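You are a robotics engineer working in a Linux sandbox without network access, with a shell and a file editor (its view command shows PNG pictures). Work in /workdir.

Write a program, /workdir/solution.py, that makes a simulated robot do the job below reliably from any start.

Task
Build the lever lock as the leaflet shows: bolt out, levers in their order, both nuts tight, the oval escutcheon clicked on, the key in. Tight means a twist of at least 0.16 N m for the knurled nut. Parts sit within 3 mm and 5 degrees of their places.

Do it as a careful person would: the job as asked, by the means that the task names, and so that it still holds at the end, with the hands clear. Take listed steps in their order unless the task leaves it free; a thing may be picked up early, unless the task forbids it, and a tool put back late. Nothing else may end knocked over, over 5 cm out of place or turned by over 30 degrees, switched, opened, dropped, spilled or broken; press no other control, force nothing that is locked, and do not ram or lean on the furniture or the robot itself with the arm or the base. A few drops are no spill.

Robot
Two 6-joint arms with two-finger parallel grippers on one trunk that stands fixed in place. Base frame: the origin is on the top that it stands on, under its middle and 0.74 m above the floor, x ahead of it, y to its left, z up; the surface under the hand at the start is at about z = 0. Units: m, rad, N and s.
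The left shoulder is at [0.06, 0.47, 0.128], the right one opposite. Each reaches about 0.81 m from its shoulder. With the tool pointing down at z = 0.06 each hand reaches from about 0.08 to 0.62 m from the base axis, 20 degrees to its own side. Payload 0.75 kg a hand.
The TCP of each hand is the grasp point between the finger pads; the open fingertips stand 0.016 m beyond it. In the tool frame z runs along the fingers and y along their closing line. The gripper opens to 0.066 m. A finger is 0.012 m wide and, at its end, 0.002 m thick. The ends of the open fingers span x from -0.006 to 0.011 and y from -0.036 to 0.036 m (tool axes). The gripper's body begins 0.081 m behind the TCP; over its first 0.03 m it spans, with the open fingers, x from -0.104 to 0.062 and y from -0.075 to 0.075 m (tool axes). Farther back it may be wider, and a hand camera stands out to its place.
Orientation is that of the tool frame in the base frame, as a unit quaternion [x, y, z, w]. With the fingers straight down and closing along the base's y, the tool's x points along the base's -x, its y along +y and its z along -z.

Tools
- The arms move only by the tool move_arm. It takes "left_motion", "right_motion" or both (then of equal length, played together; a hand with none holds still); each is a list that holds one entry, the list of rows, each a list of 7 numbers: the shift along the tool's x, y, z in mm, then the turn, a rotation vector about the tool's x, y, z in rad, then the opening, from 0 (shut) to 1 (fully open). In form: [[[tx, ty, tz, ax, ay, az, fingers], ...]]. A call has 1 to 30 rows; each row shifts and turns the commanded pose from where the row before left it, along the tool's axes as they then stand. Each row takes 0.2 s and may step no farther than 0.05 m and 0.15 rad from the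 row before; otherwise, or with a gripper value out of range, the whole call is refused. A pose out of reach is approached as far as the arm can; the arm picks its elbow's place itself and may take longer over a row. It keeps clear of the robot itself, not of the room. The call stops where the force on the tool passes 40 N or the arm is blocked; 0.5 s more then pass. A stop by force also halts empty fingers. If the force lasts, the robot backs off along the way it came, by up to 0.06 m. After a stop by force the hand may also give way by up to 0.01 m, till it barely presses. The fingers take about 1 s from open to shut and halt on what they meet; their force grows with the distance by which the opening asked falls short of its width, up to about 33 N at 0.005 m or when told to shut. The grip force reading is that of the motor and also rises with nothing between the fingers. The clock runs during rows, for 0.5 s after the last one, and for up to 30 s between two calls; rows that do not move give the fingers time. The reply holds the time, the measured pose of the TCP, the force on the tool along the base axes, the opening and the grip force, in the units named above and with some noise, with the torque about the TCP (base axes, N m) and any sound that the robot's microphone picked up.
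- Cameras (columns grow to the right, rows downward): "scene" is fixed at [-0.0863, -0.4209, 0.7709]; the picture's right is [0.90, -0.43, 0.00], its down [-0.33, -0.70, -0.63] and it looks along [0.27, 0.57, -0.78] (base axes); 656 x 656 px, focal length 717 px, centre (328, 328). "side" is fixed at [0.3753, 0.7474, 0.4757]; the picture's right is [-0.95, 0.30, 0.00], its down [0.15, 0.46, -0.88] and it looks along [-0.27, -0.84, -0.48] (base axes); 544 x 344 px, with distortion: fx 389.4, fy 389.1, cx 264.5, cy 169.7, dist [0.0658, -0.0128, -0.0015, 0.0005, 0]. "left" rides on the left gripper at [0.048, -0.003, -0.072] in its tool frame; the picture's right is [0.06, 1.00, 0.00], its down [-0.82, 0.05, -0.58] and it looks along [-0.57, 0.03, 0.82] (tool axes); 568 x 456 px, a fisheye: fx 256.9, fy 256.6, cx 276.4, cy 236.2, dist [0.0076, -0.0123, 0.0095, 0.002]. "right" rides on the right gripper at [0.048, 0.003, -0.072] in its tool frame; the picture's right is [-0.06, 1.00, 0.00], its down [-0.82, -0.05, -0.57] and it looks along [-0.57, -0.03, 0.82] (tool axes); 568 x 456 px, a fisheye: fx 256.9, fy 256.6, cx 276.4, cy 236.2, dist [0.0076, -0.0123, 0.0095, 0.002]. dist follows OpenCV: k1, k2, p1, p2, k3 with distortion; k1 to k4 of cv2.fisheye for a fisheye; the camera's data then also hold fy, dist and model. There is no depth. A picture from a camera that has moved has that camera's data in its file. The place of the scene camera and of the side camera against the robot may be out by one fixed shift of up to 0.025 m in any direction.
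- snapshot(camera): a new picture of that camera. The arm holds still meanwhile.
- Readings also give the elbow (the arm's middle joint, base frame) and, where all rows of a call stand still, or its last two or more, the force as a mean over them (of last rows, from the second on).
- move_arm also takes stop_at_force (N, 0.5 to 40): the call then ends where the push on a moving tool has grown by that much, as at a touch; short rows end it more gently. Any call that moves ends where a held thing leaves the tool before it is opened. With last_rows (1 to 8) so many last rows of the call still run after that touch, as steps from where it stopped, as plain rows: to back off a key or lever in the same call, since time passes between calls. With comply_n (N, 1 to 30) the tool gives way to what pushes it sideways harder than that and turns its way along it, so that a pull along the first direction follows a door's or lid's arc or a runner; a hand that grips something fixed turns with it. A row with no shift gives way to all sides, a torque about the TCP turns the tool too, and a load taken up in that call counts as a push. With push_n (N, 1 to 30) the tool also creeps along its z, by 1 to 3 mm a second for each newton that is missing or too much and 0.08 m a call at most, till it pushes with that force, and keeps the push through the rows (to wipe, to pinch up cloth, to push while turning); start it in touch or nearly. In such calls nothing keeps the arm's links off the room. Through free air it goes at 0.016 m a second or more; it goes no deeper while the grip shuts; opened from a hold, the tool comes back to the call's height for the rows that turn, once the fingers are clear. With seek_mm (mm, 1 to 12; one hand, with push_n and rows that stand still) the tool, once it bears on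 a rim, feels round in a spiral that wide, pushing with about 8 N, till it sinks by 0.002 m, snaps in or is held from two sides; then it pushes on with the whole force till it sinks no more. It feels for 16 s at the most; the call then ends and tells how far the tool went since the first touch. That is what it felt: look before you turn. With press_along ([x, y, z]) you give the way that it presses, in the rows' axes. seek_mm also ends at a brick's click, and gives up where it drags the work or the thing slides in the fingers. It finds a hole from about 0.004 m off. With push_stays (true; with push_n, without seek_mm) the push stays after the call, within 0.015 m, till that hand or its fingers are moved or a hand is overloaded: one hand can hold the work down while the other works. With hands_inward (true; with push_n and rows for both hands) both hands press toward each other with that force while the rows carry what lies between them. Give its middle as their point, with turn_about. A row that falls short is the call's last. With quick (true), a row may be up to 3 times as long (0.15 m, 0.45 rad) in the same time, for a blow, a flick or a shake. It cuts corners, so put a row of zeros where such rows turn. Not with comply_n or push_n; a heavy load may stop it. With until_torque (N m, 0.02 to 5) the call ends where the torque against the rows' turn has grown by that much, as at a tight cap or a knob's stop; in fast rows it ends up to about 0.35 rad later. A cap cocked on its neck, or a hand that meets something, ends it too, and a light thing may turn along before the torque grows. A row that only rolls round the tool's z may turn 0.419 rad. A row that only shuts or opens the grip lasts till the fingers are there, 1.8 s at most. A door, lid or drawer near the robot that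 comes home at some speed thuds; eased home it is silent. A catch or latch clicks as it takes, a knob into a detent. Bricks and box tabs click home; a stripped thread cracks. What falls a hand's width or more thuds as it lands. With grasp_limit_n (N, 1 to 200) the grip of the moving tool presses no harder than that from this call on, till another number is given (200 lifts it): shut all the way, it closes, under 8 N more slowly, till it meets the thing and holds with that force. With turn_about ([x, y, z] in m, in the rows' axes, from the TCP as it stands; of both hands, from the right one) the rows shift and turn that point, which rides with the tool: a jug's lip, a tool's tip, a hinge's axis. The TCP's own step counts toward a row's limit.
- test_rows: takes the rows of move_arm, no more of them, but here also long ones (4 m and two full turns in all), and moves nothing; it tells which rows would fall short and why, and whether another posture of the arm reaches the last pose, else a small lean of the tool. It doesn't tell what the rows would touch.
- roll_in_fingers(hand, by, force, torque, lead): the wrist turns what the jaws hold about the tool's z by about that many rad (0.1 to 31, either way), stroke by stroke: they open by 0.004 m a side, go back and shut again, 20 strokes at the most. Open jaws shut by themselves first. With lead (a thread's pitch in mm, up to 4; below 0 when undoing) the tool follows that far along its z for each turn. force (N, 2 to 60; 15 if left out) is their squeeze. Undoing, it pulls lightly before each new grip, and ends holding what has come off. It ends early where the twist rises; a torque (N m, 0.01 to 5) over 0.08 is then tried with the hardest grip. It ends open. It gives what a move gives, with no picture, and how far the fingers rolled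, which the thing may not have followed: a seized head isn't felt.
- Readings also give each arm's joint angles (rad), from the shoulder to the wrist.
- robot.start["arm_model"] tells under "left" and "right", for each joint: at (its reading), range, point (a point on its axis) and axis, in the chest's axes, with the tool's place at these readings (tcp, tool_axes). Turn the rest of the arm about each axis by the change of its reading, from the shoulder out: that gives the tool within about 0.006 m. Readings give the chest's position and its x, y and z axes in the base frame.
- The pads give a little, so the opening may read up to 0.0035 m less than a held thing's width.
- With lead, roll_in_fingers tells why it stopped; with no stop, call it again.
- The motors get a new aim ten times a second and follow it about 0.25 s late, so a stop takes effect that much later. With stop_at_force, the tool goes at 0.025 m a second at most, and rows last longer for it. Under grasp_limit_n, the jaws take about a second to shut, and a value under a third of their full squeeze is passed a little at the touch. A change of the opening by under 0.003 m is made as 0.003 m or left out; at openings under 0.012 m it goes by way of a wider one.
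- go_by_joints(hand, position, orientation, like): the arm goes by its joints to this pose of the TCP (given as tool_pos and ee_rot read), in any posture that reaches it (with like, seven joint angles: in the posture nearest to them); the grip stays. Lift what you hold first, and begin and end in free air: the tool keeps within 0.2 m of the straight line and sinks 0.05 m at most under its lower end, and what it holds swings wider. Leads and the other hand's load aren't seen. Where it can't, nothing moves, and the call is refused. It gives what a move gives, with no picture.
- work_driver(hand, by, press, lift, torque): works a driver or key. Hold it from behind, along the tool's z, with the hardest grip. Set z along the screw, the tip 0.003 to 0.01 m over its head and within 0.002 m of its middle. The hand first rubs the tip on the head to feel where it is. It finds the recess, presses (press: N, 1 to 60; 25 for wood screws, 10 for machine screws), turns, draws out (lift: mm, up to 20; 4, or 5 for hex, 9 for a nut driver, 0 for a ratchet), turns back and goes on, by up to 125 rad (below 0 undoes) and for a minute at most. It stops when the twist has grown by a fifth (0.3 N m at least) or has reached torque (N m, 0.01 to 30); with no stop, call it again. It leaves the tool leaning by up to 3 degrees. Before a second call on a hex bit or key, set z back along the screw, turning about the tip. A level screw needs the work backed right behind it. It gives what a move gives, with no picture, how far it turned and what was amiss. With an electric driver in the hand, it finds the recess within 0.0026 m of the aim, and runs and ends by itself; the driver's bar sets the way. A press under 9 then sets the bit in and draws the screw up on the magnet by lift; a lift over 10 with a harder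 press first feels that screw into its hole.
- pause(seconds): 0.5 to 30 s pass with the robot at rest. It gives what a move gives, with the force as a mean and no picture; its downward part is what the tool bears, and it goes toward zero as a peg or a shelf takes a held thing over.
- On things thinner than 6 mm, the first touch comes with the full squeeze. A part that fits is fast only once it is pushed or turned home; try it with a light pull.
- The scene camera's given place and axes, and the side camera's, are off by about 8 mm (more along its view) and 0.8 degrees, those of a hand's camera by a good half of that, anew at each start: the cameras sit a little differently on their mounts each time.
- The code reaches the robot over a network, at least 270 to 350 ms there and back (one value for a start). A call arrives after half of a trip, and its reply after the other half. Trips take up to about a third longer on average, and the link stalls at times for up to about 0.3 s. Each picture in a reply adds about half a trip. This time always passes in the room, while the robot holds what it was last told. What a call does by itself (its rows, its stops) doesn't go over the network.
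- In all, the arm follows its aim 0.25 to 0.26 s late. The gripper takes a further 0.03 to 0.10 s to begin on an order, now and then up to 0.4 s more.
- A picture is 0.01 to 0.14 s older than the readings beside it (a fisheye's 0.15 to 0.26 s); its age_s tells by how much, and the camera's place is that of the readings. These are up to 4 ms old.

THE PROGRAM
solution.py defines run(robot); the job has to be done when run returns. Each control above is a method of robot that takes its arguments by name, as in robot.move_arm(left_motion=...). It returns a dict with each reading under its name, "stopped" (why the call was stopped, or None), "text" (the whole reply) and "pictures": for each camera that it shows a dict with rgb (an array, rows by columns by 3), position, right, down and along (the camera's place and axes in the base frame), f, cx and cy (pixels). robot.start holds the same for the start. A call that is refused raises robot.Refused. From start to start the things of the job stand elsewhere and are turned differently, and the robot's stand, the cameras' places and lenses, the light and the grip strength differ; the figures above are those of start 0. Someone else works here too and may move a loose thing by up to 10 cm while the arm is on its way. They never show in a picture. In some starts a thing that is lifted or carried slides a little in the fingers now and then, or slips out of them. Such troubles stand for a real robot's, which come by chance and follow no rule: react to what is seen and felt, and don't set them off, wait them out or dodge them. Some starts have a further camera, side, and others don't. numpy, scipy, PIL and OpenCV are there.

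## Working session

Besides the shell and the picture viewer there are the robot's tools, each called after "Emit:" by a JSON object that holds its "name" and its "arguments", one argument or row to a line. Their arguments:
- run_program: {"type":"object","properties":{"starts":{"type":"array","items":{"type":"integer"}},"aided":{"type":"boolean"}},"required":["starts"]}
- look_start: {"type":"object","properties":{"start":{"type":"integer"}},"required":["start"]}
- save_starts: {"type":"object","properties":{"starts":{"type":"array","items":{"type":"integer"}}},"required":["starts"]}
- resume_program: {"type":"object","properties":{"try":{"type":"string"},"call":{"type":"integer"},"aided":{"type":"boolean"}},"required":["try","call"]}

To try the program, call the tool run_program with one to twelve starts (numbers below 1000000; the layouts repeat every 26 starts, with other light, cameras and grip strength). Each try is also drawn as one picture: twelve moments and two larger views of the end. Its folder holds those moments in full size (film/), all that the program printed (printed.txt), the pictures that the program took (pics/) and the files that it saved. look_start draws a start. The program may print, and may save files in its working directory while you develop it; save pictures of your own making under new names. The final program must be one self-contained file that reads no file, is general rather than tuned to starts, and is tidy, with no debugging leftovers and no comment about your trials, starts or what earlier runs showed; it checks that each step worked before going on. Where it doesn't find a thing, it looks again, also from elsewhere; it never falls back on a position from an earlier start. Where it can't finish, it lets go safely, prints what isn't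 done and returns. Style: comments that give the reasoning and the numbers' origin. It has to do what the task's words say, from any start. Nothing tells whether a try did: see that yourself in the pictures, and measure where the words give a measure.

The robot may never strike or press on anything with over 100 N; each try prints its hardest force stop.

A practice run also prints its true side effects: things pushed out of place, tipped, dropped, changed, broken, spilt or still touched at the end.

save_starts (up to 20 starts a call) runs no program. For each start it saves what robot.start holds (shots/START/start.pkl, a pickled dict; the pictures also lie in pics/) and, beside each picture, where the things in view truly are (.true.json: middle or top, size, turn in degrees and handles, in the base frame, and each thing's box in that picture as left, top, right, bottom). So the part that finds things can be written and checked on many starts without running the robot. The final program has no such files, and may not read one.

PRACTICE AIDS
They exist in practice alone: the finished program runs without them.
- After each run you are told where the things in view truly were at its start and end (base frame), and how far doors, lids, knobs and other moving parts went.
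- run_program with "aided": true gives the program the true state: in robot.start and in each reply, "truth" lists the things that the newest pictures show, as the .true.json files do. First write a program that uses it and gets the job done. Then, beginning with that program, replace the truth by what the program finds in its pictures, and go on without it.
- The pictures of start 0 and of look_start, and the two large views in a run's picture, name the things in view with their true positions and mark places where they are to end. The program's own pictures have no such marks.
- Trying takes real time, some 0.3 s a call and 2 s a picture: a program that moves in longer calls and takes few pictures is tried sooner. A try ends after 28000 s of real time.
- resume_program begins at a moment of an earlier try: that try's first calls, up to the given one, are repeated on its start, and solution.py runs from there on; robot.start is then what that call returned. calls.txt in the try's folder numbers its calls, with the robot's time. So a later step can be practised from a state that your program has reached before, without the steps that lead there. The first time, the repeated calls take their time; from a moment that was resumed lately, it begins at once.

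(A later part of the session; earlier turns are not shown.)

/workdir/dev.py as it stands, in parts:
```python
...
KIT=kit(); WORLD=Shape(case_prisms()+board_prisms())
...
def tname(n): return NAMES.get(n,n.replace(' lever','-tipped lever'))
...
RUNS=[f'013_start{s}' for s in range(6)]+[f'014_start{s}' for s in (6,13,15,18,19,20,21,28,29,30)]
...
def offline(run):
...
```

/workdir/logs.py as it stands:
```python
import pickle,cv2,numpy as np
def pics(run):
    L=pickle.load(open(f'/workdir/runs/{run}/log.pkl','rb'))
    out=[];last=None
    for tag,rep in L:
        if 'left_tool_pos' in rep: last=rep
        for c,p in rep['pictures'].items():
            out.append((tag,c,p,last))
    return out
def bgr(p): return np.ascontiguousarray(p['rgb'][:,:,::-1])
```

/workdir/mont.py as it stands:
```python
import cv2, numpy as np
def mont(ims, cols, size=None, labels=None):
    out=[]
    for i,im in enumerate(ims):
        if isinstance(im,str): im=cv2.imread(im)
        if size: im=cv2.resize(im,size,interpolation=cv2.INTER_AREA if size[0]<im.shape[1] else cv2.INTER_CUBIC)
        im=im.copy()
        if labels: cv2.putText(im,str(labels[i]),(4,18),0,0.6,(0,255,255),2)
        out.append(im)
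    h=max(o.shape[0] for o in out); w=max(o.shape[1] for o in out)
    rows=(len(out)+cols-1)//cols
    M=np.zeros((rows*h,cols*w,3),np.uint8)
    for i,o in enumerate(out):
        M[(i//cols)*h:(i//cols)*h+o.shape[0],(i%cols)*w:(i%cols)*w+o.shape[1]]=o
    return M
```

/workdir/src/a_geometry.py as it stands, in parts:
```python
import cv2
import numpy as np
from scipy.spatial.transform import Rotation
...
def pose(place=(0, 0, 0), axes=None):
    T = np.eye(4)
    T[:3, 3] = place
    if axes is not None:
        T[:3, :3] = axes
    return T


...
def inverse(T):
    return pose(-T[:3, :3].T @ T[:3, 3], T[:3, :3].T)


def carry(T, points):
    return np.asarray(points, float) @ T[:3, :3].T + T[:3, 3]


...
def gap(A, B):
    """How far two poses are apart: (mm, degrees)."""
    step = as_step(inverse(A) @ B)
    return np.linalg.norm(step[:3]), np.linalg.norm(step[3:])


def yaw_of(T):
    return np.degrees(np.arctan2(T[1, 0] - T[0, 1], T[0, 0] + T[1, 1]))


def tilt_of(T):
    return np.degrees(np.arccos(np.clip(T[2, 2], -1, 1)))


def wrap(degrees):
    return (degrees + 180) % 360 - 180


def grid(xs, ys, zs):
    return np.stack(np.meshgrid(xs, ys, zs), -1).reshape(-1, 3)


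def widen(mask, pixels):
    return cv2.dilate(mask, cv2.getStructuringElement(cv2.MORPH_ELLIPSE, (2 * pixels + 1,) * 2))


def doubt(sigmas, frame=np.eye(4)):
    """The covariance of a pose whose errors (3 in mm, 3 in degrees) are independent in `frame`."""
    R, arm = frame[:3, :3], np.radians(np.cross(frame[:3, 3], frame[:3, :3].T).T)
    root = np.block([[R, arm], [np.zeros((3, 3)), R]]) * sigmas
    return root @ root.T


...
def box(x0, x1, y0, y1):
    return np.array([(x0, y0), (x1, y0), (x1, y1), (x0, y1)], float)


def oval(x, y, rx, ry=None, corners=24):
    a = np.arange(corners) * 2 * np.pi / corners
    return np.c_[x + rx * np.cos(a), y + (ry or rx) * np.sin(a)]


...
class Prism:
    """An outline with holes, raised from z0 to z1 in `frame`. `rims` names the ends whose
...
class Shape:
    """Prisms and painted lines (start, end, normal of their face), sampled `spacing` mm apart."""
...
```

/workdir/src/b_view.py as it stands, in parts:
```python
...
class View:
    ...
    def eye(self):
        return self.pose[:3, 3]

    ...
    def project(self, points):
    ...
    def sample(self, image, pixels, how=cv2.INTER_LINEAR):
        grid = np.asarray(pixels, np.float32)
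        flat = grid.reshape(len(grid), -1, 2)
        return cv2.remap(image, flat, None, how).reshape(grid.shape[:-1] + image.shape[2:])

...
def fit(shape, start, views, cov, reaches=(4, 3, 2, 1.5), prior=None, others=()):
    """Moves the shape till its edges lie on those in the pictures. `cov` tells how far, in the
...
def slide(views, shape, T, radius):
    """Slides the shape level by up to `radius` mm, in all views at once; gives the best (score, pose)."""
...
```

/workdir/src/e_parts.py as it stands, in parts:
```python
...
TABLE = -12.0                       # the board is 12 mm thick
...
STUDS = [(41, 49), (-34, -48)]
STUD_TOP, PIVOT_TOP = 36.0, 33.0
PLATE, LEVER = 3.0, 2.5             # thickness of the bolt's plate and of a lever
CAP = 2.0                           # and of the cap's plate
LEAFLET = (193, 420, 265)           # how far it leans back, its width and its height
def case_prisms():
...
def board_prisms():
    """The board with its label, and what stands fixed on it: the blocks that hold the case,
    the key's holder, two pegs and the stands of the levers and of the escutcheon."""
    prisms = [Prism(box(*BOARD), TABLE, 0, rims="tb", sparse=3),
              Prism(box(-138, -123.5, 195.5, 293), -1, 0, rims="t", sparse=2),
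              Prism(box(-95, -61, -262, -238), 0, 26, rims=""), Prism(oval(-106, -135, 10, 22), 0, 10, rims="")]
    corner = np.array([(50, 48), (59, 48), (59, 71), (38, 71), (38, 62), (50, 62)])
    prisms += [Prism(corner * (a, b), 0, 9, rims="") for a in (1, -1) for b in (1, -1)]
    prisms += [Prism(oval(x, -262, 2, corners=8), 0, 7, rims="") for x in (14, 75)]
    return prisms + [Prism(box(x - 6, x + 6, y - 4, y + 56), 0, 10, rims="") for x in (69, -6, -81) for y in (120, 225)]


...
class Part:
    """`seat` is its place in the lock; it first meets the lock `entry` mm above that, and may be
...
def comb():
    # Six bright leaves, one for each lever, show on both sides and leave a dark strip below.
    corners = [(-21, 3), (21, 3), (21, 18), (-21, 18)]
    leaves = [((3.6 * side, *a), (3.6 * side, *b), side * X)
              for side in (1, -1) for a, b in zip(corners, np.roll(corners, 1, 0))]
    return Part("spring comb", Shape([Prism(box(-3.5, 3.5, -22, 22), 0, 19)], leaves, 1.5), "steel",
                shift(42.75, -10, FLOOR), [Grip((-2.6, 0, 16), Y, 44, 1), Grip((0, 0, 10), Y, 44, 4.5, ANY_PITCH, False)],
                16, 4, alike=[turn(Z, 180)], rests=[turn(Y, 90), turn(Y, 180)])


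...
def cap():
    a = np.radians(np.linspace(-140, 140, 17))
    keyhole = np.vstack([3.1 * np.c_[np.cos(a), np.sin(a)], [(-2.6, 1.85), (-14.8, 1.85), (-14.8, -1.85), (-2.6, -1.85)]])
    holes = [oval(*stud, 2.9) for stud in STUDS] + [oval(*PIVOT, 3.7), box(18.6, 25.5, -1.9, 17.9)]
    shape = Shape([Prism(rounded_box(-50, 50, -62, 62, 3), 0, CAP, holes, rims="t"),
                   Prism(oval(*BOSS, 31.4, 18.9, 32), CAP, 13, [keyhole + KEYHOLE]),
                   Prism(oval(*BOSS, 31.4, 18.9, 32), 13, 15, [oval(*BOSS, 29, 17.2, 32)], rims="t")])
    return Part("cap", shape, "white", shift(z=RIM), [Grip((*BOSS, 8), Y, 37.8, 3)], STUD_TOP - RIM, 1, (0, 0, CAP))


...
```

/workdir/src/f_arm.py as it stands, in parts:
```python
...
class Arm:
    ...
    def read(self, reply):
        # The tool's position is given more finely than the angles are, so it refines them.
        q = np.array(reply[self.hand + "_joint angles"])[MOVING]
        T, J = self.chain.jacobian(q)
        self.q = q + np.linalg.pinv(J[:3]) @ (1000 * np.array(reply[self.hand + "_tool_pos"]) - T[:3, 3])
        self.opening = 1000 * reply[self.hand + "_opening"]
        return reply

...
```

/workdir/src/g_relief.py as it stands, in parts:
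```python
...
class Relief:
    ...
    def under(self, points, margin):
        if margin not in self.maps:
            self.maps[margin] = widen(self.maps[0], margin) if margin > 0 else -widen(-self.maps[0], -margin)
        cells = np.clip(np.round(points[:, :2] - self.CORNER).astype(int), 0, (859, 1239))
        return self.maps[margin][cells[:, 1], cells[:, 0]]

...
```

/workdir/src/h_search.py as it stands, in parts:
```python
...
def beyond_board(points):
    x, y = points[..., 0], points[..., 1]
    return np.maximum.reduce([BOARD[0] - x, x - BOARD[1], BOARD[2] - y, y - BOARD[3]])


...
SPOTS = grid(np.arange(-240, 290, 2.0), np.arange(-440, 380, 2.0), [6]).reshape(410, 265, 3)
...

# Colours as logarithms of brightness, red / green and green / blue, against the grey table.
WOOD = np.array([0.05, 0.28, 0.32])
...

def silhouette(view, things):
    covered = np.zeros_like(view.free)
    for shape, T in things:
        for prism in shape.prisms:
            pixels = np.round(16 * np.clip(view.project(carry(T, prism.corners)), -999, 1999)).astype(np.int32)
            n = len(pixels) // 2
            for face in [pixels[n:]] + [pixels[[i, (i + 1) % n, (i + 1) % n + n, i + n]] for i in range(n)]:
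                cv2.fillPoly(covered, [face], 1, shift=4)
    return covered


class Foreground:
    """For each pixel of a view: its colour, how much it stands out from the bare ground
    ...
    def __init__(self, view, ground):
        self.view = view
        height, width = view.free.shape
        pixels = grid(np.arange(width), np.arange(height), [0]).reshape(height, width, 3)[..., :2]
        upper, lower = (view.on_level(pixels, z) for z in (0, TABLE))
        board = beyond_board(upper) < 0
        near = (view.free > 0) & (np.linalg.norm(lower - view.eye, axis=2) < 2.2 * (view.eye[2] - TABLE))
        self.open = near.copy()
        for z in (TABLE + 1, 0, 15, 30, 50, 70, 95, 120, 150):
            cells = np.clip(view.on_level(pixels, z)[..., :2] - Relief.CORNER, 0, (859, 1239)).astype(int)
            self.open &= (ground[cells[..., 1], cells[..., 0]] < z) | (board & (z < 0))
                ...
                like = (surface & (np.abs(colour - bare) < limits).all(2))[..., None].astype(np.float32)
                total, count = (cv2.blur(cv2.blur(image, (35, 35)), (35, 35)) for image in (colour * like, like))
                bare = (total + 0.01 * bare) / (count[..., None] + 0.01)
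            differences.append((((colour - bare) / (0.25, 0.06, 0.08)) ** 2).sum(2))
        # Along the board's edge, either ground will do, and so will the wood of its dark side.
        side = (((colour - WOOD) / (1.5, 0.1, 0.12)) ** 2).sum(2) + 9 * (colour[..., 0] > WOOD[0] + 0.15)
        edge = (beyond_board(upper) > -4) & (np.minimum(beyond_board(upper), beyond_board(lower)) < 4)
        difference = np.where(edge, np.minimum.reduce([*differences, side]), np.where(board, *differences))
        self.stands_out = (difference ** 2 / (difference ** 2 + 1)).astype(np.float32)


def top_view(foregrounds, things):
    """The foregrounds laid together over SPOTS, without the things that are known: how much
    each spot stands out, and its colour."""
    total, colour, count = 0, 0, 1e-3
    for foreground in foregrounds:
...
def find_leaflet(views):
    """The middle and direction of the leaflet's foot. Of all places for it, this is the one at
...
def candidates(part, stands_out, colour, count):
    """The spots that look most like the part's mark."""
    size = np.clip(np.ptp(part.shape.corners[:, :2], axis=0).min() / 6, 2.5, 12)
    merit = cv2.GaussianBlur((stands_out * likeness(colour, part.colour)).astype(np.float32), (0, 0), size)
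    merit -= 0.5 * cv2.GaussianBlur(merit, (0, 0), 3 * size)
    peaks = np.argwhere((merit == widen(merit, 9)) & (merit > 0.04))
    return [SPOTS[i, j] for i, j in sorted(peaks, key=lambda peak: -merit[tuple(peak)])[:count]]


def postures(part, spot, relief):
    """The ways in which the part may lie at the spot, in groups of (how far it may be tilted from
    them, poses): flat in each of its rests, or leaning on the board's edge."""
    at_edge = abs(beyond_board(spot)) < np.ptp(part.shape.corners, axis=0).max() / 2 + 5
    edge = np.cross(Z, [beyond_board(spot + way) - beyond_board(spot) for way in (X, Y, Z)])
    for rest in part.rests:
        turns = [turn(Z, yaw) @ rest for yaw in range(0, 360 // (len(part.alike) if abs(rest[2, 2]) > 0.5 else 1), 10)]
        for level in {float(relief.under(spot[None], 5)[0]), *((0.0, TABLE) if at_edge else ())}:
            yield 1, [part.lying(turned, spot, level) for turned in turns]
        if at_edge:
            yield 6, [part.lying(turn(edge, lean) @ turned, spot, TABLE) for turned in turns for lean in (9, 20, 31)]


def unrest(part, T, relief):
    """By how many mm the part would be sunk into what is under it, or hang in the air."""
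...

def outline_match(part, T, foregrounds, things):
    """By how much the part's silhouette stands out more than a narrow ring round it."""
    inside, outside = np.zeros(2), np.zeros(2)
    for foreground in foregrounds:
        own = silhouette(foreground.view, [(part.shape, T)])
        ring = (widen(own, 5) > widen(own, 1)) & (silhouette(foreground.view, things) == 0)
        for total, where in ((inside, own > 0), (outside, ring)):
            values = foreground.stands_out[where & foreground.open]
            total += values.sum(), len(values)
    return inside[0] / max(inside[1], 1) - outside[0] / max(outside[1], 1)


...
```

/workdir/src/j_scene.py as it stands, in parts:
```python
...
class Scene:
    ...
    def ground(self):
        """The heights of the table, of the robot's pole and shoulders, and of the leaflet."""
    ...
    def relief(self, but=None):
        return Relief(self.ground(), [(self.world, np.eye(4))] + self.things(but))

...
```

```bash
cd /workdir && sed -i 's/^WOOD = .*/WOOD = np.array([0, 0.15, 0.18])/' src/h_search.py && cat > t5.py <<'EOF'
from dev import *
from multiprocessing import Pool
cv2.setNumThreads(1)
def one(r):
    sc,V,T=offline(r); S=[v for e,v in V if 'close' not in e]; sc.leaflet=find_leaflet(S); g=sc.ground()
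    P=pickle.load(open(f'v/found_{r}.pkl','rb')); F=[Foreground(v,g) for e,v in V]; out=[]
    for i,(p,Tp) in enumerate(zip(KIT,P)):
        if Tp is None: continue
        m=carry(Tp,p.shape.middle); d=min(np.linalg.norm(t[0]-m) for t in T[tname(p.name)]) if tname(p.name) in T else 99
        if d>6: continue
        for (e,v),f in zip(V,F):
            if np.linalg.norm((v.eye-m)[:2])>170: continue
            sh=p.shape
            if 'lever' in p.name: sh=Shape([Prism(box(-8,8,7,24),2,2.5)])
            if p.name=='bolt': sh=Shape(p.shape.prisms[1:2])
            s=(silhouette(v,[(sh,Tp)])>0)&f.open
            s=cv2.erode(s.astype(np.uint8),np.ones((3,3)))>0
            if s.sum()>20: out.append((p.name,r[9:],int('close' in e),np.median(f.colour[s],0)))
    return out
if __name__=='__main__':
    with Pool(2) as Pl: R=sum(Pl.map(one,RUNS),[])
    for n in dict.fromkeys(p.name for p in KIT):
        for k in (0,1):
            c=np.array([o[3] for o in R if o[0]==n and o[2]==k])
            if len(c): print(n,k,len(c),np.median(c,0),np.percentile(c,5,axis=0),np.percentile(c,95,axis=0))
EOF
OMP_NUM_THREADS=1 python3 t5.py
```

```text
spring comb 0 26 [ 0.1  -0.   -0.04] [-0.59 -0.02 -0.09] [ 0.35  0.03 -0.01]
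spring comb 1 13 [-0.18 -0.01 -0.05] [-0.56 -0.02 -0.09] [0.19 0.04 0.04]
ward block 0 24 [0.47 0.02 0.13] [-0.09 -0.02 -0.07] [0.7  0.15 0.45]
ward block 1 10 [-0.08  0.16  0.48] [-0.16  0.12  0.38] [0.14 0.17 0.52]
bolt 0 32 [0.23 0.12 0.43] [-0.12 -0.03  0.  ] [0.53 0.16 0.5 ]
bolt 1 18 [0.18 0.14 0.45] [-0.15 -0.02 -0.03] [0.55 0.16 0.51]
red lever 0 46 [0.18 0.47 0.  ] [-0.14  0.16 -0.04] [0.38 0.83 0.08]
red lever 1 5 [0.05 0.63 0.03] [-0.04  0.54  0.  ] [0.09 0.73 0.04]
white lever 0 41 [ 0.52  0.01 -0.03] [ 0.41 -0.02 -0.06] [ 0.63  0.02 -0.  ]
white lever 1 4 [ 0.55  0.   -0.02] [ 0.5  -0.04 -0.07] [ 0.73  0.01 -0.  ]
blue lever 0 23 [ 0.04 -0.28 -0.42] [-0.03 -0.32 -0.47] [ 0.1  -0.18 -0.33]
black lever 0 20 [-0.32  0.03 -0.01] [-0.58  0.03 -0.01] [-0.22  0.06  0.03]
black lever 1 3 [-0.27  0.04  0.  ] [-0.34  0.02 -0.04] [-0.2   0.04  0.01]
green lever 0 22 [-0.05 -0.47  0.34] [-0.26 -0.58  0.31] [ 0.02 -0.4   0.43]
green lever 1 3 [-0.14 -0.62  0.45] [-0.36 -0.63  0.42] [-0.07 -0.6   0.48]
purple lever 0 44 [ 0.12  0.33 -0.51] [ 0.05  0.14 -0.59] [ 0.39  0.37 -0.24]
cap 0 57 [ 0.52 -0.01 -0.05] [ 0.43 -0.04 -0.11] [ 0.76  0.01 -0.02]
cap 1 14 [ 0.48 -0.   -0.04] [ 0.06 -0.03 -0.08] [0.81 0.14 0.17]
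nut 0 97 [0.16 0.11 0.38] [-0.29 -0.02 -0.05] [0.63 0.17 0.49]
nut 1 39 [-0.11  0.16  0.5 ] [-0.31  0.07  0.29] [0.32 0.19 0.54]
escutcheon 0 35 [ 0.49  0.   -0.04] [ 0.39 -0.03 -0.09] [ 0.68  0.02 -0.01]
escutcheon 1 7 [ 0.56  0.01 -0.02] [ 0.44 -0.03 -0.07] [0.63 0.02 0.  ]
```

```bash
cd /workdir && cp -r src old/src_ctx_$(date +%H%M) && python3 - <<'EOF'
import re
p='src/h_search.py'; s=open(p).read()
a=s.index('# Colours as logarithms'); b=s.index('def silhouette')
s=s[:a]+'''# Colours as logarithms of brightness, red / green and green / blue, against the grey table:
# the usual value and its spread, as measured in hand pictures under many lights.
WOOD, GLARE = np.array([0, 0.15, 0.18]), np.array([0.55, 0, -0.04])
PAINT = (0.35, 0.2, 0.17)
COLOURS = {"red": ((0.1, 0.62, 0.02), PAINT), "white": (GLARE, PAINT), "blue": ((0.03, -0.3, -0.44), PAINT),
           "black": ((-0.4, 0.03, 0), PAINT), "green": ((-0.08, -0.52, 0.38), PAINT), "purple": ((0.1, 0.34, -0.53), PAINT),
           "steel": ((0.3, 0, -0.04), (0.7, 0.1, 0.12)), "blued": ((-0.25, 0, -0.07), (0.7, 0.08, 0.09)),
           "brass": ((-0.05, 0.15, 0.48), (0.5, 0.12, 0.16))}


def likeness(colour, name):
    """From 0 to 1. Glare washes a paint out in part, and brass altogether."""
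    usual, spread = COLOURS[name]
    return np.max([(1 - 0.6 * wash) * np.exp(-(((colour - usual - wash * (GLARE - usual)) / spread) ** 2).sum(-1))
                   for wash in ((0, 0.33, 0.66, 1) if name == "brass" else (0, 0.3))], axis=0)


'''+s[b:]
s=s.replace('''        self.view = view
        height, width''','''        height, width''')
s=s.replace('''        self.stands_out = (difference ** 2 / (difference ** 2 + 1)).astype(np.float32)
''','''        self.stands_out = (difference ** 2 / (difference ** 2 + 1)).astype(np.float32)
        # The board's own edges would speak for any long, thin part, so they are not counted.
        self.view = copy.copy(view)
        self.view.free, self.view.maps = view.free.copy(), {}
        for z, level in ((0, upper), (TABLE, lower)):
            self.view.free[(np.abs(beyond_board(level)) < (view.eye[2] - z) / 130) & ((z == 0) | ~board)] = 0
''')
s=s.replace('''    return [SPOTS[i, j] for i, j in sorted(peaks, key=lambda peak: -merit[tuple(peak)])[:count]]
''','''    spots = [SPOTS[i, j] for i, j in sorted(peaks, key=lambda peak: -merit[tuple(peak)])[:count]]
    # Standing in its holder, the key is too thin and too tall to show in a view from the top.
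    return [np.r_[HOLDER, 40.0]] * (part.name == "key") + spots
''')
s=s.replace('''        for level in {float(relief.under(spot[None], 5)[0]), *((0.0, TABLE) if at_edge else ())}:
''','''        for level in {*relief.under(spot + grid([-12, 0, 12], [-12, 0, 12], [0]), 2), *((0.0, TABLE) if at_edge else ())}:
''')
a=s.index('def outline_match')
s=s[:a]+'''def rate(part, found, foregrounds, relief, things):
    """Rates a fit by its edges, by how much more its silhouette stands out than a narrow ring
    round it, by the colour at its mark, and by whether the part could rest like that."""
    inside, outside, colours = [], [], []
    mark = Shape([Prism(box(-7, 7, -7, 7), -3, 0, rims="t")]), found.pose @ pose(part.mark)
    for foreground in foregrounds:
        view = foreground.view
        own = silhouette(view, [(part.shape, found.pose)])
        ring = (widen(own, 5) > widen(own, 1)) & (silhouette(view, things) == 0)
        inside.append(foreground.stands_out[(own > 0) & foreground.open])
        outside.append(foreground.stands_out[ring & foreground.open])
        colours.append(likeness(foreground.colour[(own & silhouette(view, [mark]) > 0) & foreground.open], part.colour))
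    inside, outside, found.colour = (sum(map(np.sum, values)) / max(sum(map(len, values)), 1) for values in (inside, outside, colours))
    found.match, found.unrest = inside - outside, unrest(part, found.pose, relief)
    found.rating = found.support + 0.5 * found.match - 0.04 * found.unrest - max(0.25 - found.colour, 0) * 2
    return found


def examine(part, spot, foregrounds, relief, things):
    """Rated fits of the part at the spot, best first."""
    around = spot + grid([-20, 0, 20], [-20, 0, 20], [0])
    clear = [(f.view.sample(np.float32(f.open), f.view.project(around)).mean() ** 3 / np.linalg.norm(f.view.eye - spot) ** 2, f)
             for f in foregrounds]
    best = max(quality for quality, _ in clear)
    foregrounds = [f for quality, f in sorted(clear, key=lambda item: -item[0])[:3] if quality >= 0.15 * best]
    views = [f.view for f in foregrounds]
    things = [(shape, T) for shape, T in things if np.linalg.norm(carry(T, shape.corners) - spot, axis=1).min() < 100]
    radius = np.clip(np.ptp(part.shape.corners, axis=0)[:2].min() / 4 + 9, 12, 24)
    guesses = []
    for tilt, poses in postures(part, spot, relief):
        slid = [slide(views[:2], part.shape, T, radius) for T in poses]
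        slid = [(score - 0.02 * unrest(part, T, relief), T, tilt) for score, T in slid]
        guesses += sorted(slid, key=lambda guess: -guess[0])[:3]
    fits = []
    for _, T, tilt in sorted(guesses, key=lambda guess: -guess[0])[:12]:
        cov = doubt((4, 4, 0.3 + 0.4 * tilt, tilt, tilt, 6), pose(part.shape.middle, T[:3, :3].T))
        found = fit(part.shape, T, views, cov, (5, 4, 3, 2, 1.5), others=things)
        fits.append(rate(part, found, foregrounds, relief, things))
    return sorted(fits, key=lambda found: -found.rating)
'''
open(p,'w').write(s)
p='src/a_geometry.py'; s=open(p).read(); s=s.replace('import cv2\n','import copy\n\nimport cv2\n',1); open(p,'w').write(s)
p='src/e_parts.py'; s=open(p).read()
s=s.replace('''leaves, 1.5), "steel",''','''leaves, 1.5), "blued",''')
s=s.replace('''STUD_TOP, PIVOT_TOP = 36.0, 33.0
''','''STUD_TOP, PIVOT_TOP = 36.0, 33.0
HOLDER = (-76, -250)                # the hole of the key's holder
''')
s=s.replace('''              Prism(box(-95, -61, -262, -238), 0, 26, rims=""), Prism(oval(-106, -135, 10, 22), 0, 10, rims="")]''','''              Prism(box(-19, 15, -12, 12) + HOLDER, 0, 26, [box(-16, 5, -5, 5) + HOLDER], rims=""),
              Prism(oval(-106, -135, 10, 22), 0, 10, rims="")]''')
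s=s.replace('''return Part("cap", shape, "white",''','''return Part("cap", shape, "steel",''')
open(p,'w').write(s)
EOF
cat > t.py <<'EOF'
from dev import *
import time
from multiprocessing import Pool
cv2.setNumThreads(1)
ORDER=[9,3,4,5,6,7,8,2,12,1,10,11,0,13]
def judge(p,f,T):
    tr=T.get(tname(p.name)); m=carry(f.pose,p.shape.middle)
    if tr:
        c,y,tl=min(tr,key=lambda t:np.linalg.norm(t[0]-m)); d=np.linalg.norm(c-m); dy=wrap(yaw_of(f.pose)-y)
        if len(p.alike)==2: dy=wrap(2*dy)/2
        if len(p.alike)>2 or tl>45: dy=0
        bad=d>6 or abs(dy)>10 or abs(tilt_of(f.pose)-tl)>12
    else: d=dy=tl=-1; bad=True
    return f"{'BAD' if bad else 'ok '} {p.name} r{f.rating:.2f} s{f.support:.2f} m{f.match:.2f} c{f.colour:.2f} u{f.unrest:.1f} n{f.count:.0f} d{d:.1f} yaw{dy:.0f} tilt{tilt_of(f.pose):.0f}/{tl}"
def one(r):
    out=[]; sc,V,T=offline(r); S=[v for e,v in V if 'close' not in e]; t=time.time()
    sc.leaflet=find_leaflet(S); g=sc.ground(); F=[Foreground(v,g) for v in S]
    fixed=[(Shape(case_prisms()[:2]+board_prisms()[4:8]+board_prisms()[1:3]),np.eye(4))]
    for i in ORDER:
        p=sc.parts[i]; so,col=top_view(F,fixed+sc.things()); rel=sc.relief(); res=[]
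        for k,spot in enumerate(candidates(p,so,col,6)):
            f=examine(p,spot,F,rel,fixed+sc.things())
            if f:
                res.append((f[0],k))
                if f[0].rating>0.9: break
        if not res: out.append(f'{r} {p.name} NONE'); continue
        f,k=max(res,key=lambda x:x[0].rating); p.pose=f.pose
        out.append(judge(p,f,T)+f" {r[4:]} k{k} others {[float(round(x[0].rating,2)) for x in res if x[0] is not f]}")
    pickle.dump([p.pose for p in sc.parts],open(f'v/found_{r}.pkl','wb'))
    out.append(f'{r} {time.time()-t:.0f}s'); return out
if __name__=='__main__':
    with Pool(2) as P: R=P.map(one,[r for r in RUNS if len(sys.argv)<2 or r.split('start')[1] in sys.argv[1:]],1)
    open('v/det.txt','w').write('\n'.join(l for o in R for l in o)+'\n')
EOF
OMP_NUM_THREADS=1 timeout 575 python3 t.py; grep -v "^ok" v/det.txt; grep "^ok" v/det.txt | grep -E " r0\.[0-8]"
```

```text
013_start0 36s
013_start1 35s
013_start2 56s
013_start3 33s
013_start4 59s
BAD key r0.76 s0.48 m0.55 c0.33 u0.0 n331 d507.8 yaw-180 tilt90/2 start5 k4 others [0.72, 0.3, 0.33, 0.4, 0.66, 0.33]
013_start5 56s
BAD key r0.90 s0.60 m0.61 c0.69 u0.0 n103 d6.1 yaw1 tilt0/2 start6 k0 others []
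014_start6 46s
014_start13 30s
014_start15 54s
BAD black lever r0.94 s0.68 m0.51 c0.86 u0.0 n458 d6.4 yaw0 tilt0/0 start18 k0 others []
014_start18 40s
014_start19 43s
014_start20 32s
BAD nut r0.95 s0.60 m0.70 c0.52 u0.0 n270 d3.0 yaw0 tilt0/180 start21 k0 others []
BAD key r0.85 s0.55 m0.64 c0.24 u0.0 n209 d506.2 yaw180 tilt90/2 start21 k6 others [0.62, 0.23, 0.25, 0.37, -0.03, 0.43]
014_start21 42s
014_start28 31s
BAD black lever r0.92 s0.69 m0.45 c0.80 u0.0 n415 d6.3 yaw0 tilt0/0 start29 k0 others []
014_start29 33s
014_start30 40s
ok  spring comb r0.76 s0.53 m0.45 c0.61 u0.0 n483 d2.0 yaw0 tilt0/0 start0 k0 others [0.1, 0.66, 0.35, 0.37, 0.28]
ok  spring comb r0.75 s0.71 m0.14 c0.65 u0.8 n486 d1.3 yaw0 tilt99/98 start1 k0 others [0.53, 0.02, 0.38, 0.55, 0.19]
ok  key r0.86 s0.57 m0.57 c0.36 u0.0 n309 d1.3 yaw-1 tilt1/2 start2 k0 others [0.35, 0.45, 0.43, 0.75, 0.43, -0.07]
ok  bolt r0.88 s0.67 m0.41 c0.80 u0.0 n788 d1.8 yaw-1 tilt31/31 start4 k0 others [0.64, 0.31, 0.25, 0.41, 0.23]
ok  spring comb r0.80 s0.67 m0.26 c0.85 u0.0 n508 d0.8 yaw1 tilt1/0 start4 k0 others [0.18, 0.31, 0.36, 0.28, 0.35]
ok  bolt r0.85 s0.58 m0.53 c0.82 u0.0 n877 d2.0 yaw1 tilt14/14 start5 k0 others [0.28, 0.48, 0.54, 0.29, 0.55]
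ok  bolt r0.89 s0.74 m0.48 c0.86 u2.3 n872 d3.9 yaw-1 tilt12/13 start6 k0 others [0.6, 0.41, 0.42, 0.44, 0.46]
ok  nut r0.85 s0.51 m0.68 c0.54 u0.0 n250 d3.8 yaw0 tilt0/0 start6 k0 others [0.75, 0.51, 0.57, 0.43]
ok  nut r0.75 s0.50 m0.50 c0.45 u0.0 n247 d1.7 yaw0 tilt90/90 start6 k0 others [0.51, 0.57, 0.43]
ok  bolt r0.76 s0.50 m0.51 c0.91 u0.0 n897 d2.3 yaw-2 tilt7/13 start15 k0 others [0.33, 0.49, 0.49, 0.5, 0.39]
ok  spring comb r0.74 s0.46 m0.55 c0.50 u0.0 n465 d1.9 yaw1 tilt0/0 start15 k3 others [0.21, 0.41, 0.57, 0.38, 0.54]
ok  red lever r0.88 s0.59 m0.58 c0.37 u0.0 n563 d5.0 yaw0 tilt0/0 start18 k0 others []
ok  white lever r0.83 s0.55 m0.55 c0.95 u0.0 n364 d1.3 yaw0 tilt0/0 start18 k0 others [0.53, 0.74, 0.53, 0.49, 0.34]
ok  spring comb r0.87 s0.62 m0.50 c0.63 u0.0 n574 d2.9 yaw0 tilt90/90 start18 k0 others [0.28, 0.54, 0.64, 0.46, 0.33]
ok  bolt r0.85 s0.76 m0.25 c0.91 u0.9 n810 d2.7 yaw0 tilt14/14 start19 k0 others [0.48, 0.47, 0.36, 0.35, 0.45]
ok  nut r0.86 s0.54 m0.65 c0.44 u0.0 n250 d1.4 yaw0 tilt90/90 start21 k0 others [0.45, 0.34, 0.39]
ok  spring comb r0.86 s0.64 m0.45 c0.65 u0.0 n538 d1.8 yaw0 tilt90/90 start28 k0 others [0.4, 0.62, 0.21, 0.46, 0.43]
ok  red lever r0.89 s0.61 m0.55 c0.54 u0.0 n559 d4.8 yaw-0 tilt0/0 start29 k0 others []
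ok  bolt r0.87 s0.63 m0.49 c0.69 u0.1 n670 d2.0 yaw-1 tilt30/31 start30 k0 others [0.37, 0.73, 0.31, 0.5, 0.21]
ok  spring comb r0.89 s0.71 m0.37 c0.80 u0.0 n472 d1.0 yaw0 tilt0/0 start30 k0 others [0.32, 0.29, 0.31, 0.32, 0.29]
```

```bash
cd /workdir && cat > t6.py <<'EOF'
from t import *
def one(r):
    out=[]; sc,V,T=offline(r); S=[v for e,v in V if 'close' not in e]
    sc.leaflet=find_leaflet(S); g=sc.ground(); P=pickle.load(open(f'v/found_{r}.pkl','rb'))
    for p,Tp in zip(sc.parts,P): p.pose=Tp
    fixed=[(Shape(case_prisms()[:2]+board_prisms()[4:8]+board_prisms()[1:3]),np.eye(4))]
    for e,v in V:
        if 'close' not in e: continue
        f=Foreground(v,g); c=carry(e['tool'],(8,0,62))
        p=min([q for q in sc.parts if q.name==KIT[e['close']].name],key=lambda q:np.linalg.norm(q.middle-c))
        spot=carry(p.pose,p.mark); t=time.time()
        fs=examine(p,spot,[f],sc.relief(p),fixed+sc.things(p))
        alt=[x for x in fs if tilt_of(inverse(x.pose)@fs[0].pose)>30 or (len(p.alike)==1 and gap(x.pose,fs[0].pose)[1]>30)]
        emp=examine(p,spot+(35,45,0),[f],sc.relief(),fixed+sc.things())
        out.append(judge(p,fs[0],T)+f' {r[9:]} alt '+(f'r{alt[0].rating:.2f} s{alt[0].support:.2f} t{tilt_of(alt[0].pose):.0f}' if alt else '-')+f' empty {emp[0].rating:.2f} {time.time()-t:.1f}s')
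    return out
if __name__=='__main__':
    with Pool(2) as P: R=P.map(one,RUNS[6:],1)
    print('\n'.join(sorted(sum(R,[]),key=lambda l:l[4:8])))
EOF
OMP_NUM_THREADS=1 timeout 575 python3 t6.py
```

```text
BAD bolt r0.89 s0.72 m0.51 c0.98 u2.1 n123 d75.3 yaw180 tilt11/13 6 alt r0.85 s0.76 t13 empty 0.27 2.7s
ok  bolt r0.62 s0.60 m0.10 c0.49 u0.6 n283 d4.8 yaw1 tilt4/0 13 alt r0.55 s0.33 t34 empty 0.20 2.9s
ok  bolt r0.93 s0.74 m0.49 c0.83 u1.5 n306 d2.1 yaw-0 tilt13/13 15 alt r0.32 s0.22 t90 empty 0.06 2.1s
ok  bolt r1.08 s0.80 m0.58 c0.92 u0.4 n294 d1.9 yaw-0 tilt1/0 18 alt r0.74 s0.59 t131 empty -0.20 2.3s
ok  bolt r0.79 s0.79 m0.07 c0.87 u0.7 n281 d2.5 yaw-0 tilt14/14 19 alt r0.49 s0.30 t90 empty 0.08 2.8s
ok  bolt r1.20 s0.82 m0.80 c0.65 u0.4 n294 d2.0 yaw-0 tilt0/0 20 alt r0.51 s0.38 t89 empty 0.31 3.1s
ok  bolt r0.98 s0.81 m0.33 c0.64 u0.0 n296 d1.6 yaw1 tilt1/0 21 alt r0.45 s0.33 t118 empty -0.18 2.3s
ok  bolt r1.15 s0.79 m0.75 c0.71 u0.3 n297 d1.7 yaw-0 tilt0/0 28 alt r0.52 s0.38 t89 empty 0.06 2.7s
ok  bolt r0.89 s0.73 m0.34 c0.95 u0.0 n275 d2.3 yaw0 tilt1/0 29 alt r0.47 s0.31 t89 empty -0.08 2.8s
ok  bolt r0.90 s0.77 m0.25 c0.73 u0.0 n282 d1.5 yaw-1 tilt31/31 30 alt r0.58 s0.39 t0 empty 0.28 4.7s
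ok  nut r0.84 s0.74 m0.21 c0.76 u0.0 n52 d4.5 yaw0 tilt90/90 6 alt r0.78 s0.66 t90 empty 0.15 0.8s
ok  nut r0.63 s0.47 m0.33 c0.72 u0.0 n90 d4.3 yaw0 tilt0/0 6 alt r0.52 s0.40 t90 empty 0.33 1.2s
ok  nut r0.81 s0.63 m0.35 c0.59 u0.0 n82 d1.2 yaw0 tilt0/0 13 alt r0.51 s0.37 t180 empty -0.16 1.1s
ok  nut r0.90 s0.67 m0.45 c0.73 u0.0 n93 d1.0 yaw0 tilt0/0 13 alt r0.63 s0.46 t180 empty 0.34 1.5s
ok  nut r0.88 s0.68 m0.40 c0.64 u0.0 n83 d0.5 yaw0 tilt0/0 15 alt r0.50 s0.36 t180 empty -0.23 0.6s
ok  nut r0.85 s0.75 m0.20 c0.64 u0.0 n52 d2.1 yaw0 tilt93/90 15 alt r0.73 s0.66 t88 empty 0.22 1.4s
ok  nut r0.90 s0.72 m0.36 c0.68 u0.0 n90 d0.5 yaw0 tilt0/0 18 alt r0.62 s0.47 t180 empty 0.72 0.7s
ok  nut r0.89 s0.75 m0.28 c0.71 u0.0 n90 d0.5 yaw0 tilt0/0 18 alt r0.53 s0.40 t180 empty 0.32 1.3s
ok  nut r0.94 s0.81 m0.27 c0.66 u0.0 n91 d0.5 yaw0 tilt0/0 19 alt r0.56 s0.43 t180 empty 0.08 0.7s
ok  nut r0.96 s0.77 m0.38 c0.74 u0.0 n87 d0.4 yaw0 tilt0/0 19 alt r0.69 s0.54 t180 empty 0.20 1.9s
ok  nut r0.90 s0.71 m0.37 c0.70 u0.0 n92 d1.9 yaw0 tilt0/0 20 alt r0.58 s0.44 t180 empty 0.12 0.7s
ok  nut r0.90 s0.69 m0.42 c0.78 u0.0 n93 d2.0 yaw0 tilt0/0 20 alt r0.62 s0.44 t180 empty 0.34 1.1s
ok  nut r0.86 s0.66 m0.40 c0.41 u0.0 n83 d2.7 yaw0 tilt90/90 21 alt r0.72 s0.60 t90 empty -0.09 0.9s
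ok  nut r0.78 s0.63 m0.29 c0.48 u0.0 n118 d2.5 yaw0 tilt180/180 21 alt r0.61 s0.49 t0 empty 0.42 1.0s
ok  nut r0.91 s0.65 m0.51 c0.68 u0.0 n93 d0.4 yaw0 tilt0/0 28 alt r0.64 s0.44 t180 empty -0.14 1.1s
ok  nut r0.98 s0.85 m0.27 c0.72 u0.0 n73 d0.9 yaw0 tilt90/90 28 alt r0.57 s0.31 t180 empty 0.36 1.1s
ok  nut r0.93 s0.69 m0.48 c0.69 u0.0 n81 d0.2 yaw0 tilt0/0 29 alt r0.53 s0.35 t180 empty 0.12 1.6s
ok  nut r0.90 s0.71 m0.37 c0.49 u0.0 n118 d1.0 yaw0 tilt180/180 29 alt r0.75 s0.52 t0 empty 0.40 1.4s
ok  nut r0.96 s0.77 m0.39 c0.39 u0.0 n119 d0.9 yaw0 tilt180/180 30 alt r0.91 s0.69 t0 empty 0.30 0.9s
ok  nut r1.09 s0.79 m0.61 c0.60 u0.0 n119 d0.8 yaw0 tilt180/180 30 alt r1.02 s0.68 t0 empty -0.17 0.5s
ok  spring comb r1.04 s0.74 m0.60 c0.65 u0.0 n146 d0.5 yaw0 tilt0/0 6 alt r0.97 s0.69 t180 empty 0.13 1.4s
ok  spring comb r1.07 s0.77 m0.60 c0.52 u0.0 n159 d0.4 yaw-1 tilt1/0 13 alt r1.06 s0.76 t179 empty 0.29 1.6s
BAD spring comb r0.91 s0.64 m0.55 c0.58 u0.0 n161 d0.7 yaw22 tilt179/0 15 alt r0.90 s0.64 t0 empty 0.22 2.3s
BAD spring comb r0.78 s0.78 m0.01 c0.64 u0.0 n163 d6.0 yaw0 tilt179/90 18 alt r0.77 s0.76 t0 empty 0.19 1.6s
BAD spring comb r0.98 s0.74 m0.47 c0.61 u0.0 n171 d0.7 yaw-61 tilt180/0 19 alt r0.96 s0.72 t0 empty 0.43 1.9s
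BAD spring comb r0.84 s0.83 m0.02 c0.69 u0.0 n165 d6.0 yaw0 tilt180/90 20 alt r0.72 s0.73 t0 empty 0.13 1.8s
BAD spring comb r0.74 s0.72 m0.03 c0.79 u0.0 n167 d0.8 yaw34 tilt180/0 21 alt r0.74 s0.73 t0 empty 0.08 1.0s
BAD spring comb r0.79 s0.78 m0.01 c0.68 u0.0 n169 d6.8 yaw0 tilt178/90 28 alt r0.61 s0.59 t90 empty 0.15 1.0s
BAD spring comb r0.86 s0.73 m0.26 c0.57 u0.0 n150 d3.3 yaw22 tilt156/24 29 alt r0.85 s0.73 t21 empty 0.29 1.4s
ok  spring comb r0.78 s0.65 m0.25 c0.82 u0.0 n164 d0.8 yaw1 tilt1/0 30 alt r0.74 s0.60 t180 empty 0.43 1.1s
ok  ward block r1.00 s0.82 m0.37 c0.66 u0.0 n163 d1.0 yaw0 tilt0/0 6 alt r0.60 s0.45 t89 empty 0.50 1.9s
ok  ward block r1.00 s0.88 m0.42 c0.50 u2.1 n148 d2.0 yaw2 tilt21/20 13 alt r0.74 s0.54 t90 empty 0.39 3.3s
ok  ward block r0.92 s0.75 m0.34 c0.75 u0.0 n142 d1.1 yaw-0 tilt1/2 15 alt r0.73 s0.54 t90 empty 0.31 2.9s
ok  ward block r0.91 s0.74 m0.33 c0.83 u0.0 n179 d4.8 yaw1 tilt2/0 18 alt r0.75 s0.64 t87 empty 0.30 1.9s
ok  ward block r0.94 s0.89 m0.10 c0.90 u0.0 n157 d3.2 yaw0 tilt0/0 19 alt r0.49 s0.43 t90 empty 0.31 1.5s
ok  ward block r1.09 s0.89 m0.40 c0.64 u0.0 n134 d1.7 yaw-0 tilt24/22 20 alt r0.75 s0.52 t90 empty 0.33 2.5s
ok  ward block r0.95 s0.90 m0.11 c0.74 u0.0 n133 d1.0 yaw0 tilt25/23 21 alt r0.68 s0.57 t90 empty 0.62 4.6s
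ok  ward block r1.03 s0.83 m0.40 c0.66 u0.0 n161 d1.1 yaw-0 tilt0/0 28 alt r0.60 s0.40 t90 empty 0.23 1.6s
ok  ward block r1.10 s0.87 m0.45 c0.69 u0.0 n172 d3.3 yaw0 tilt2/0 29 alt r0.73 s0.57 t1 empty 0.32 1.9s
ok  ward block r0.93 s0.86 m0.14 c0.86 u0.0 n125 d2.3 yaw-0 tilt18/18 30 alt r0.69 s0.61 t88 empty 0.55 3.7s
```

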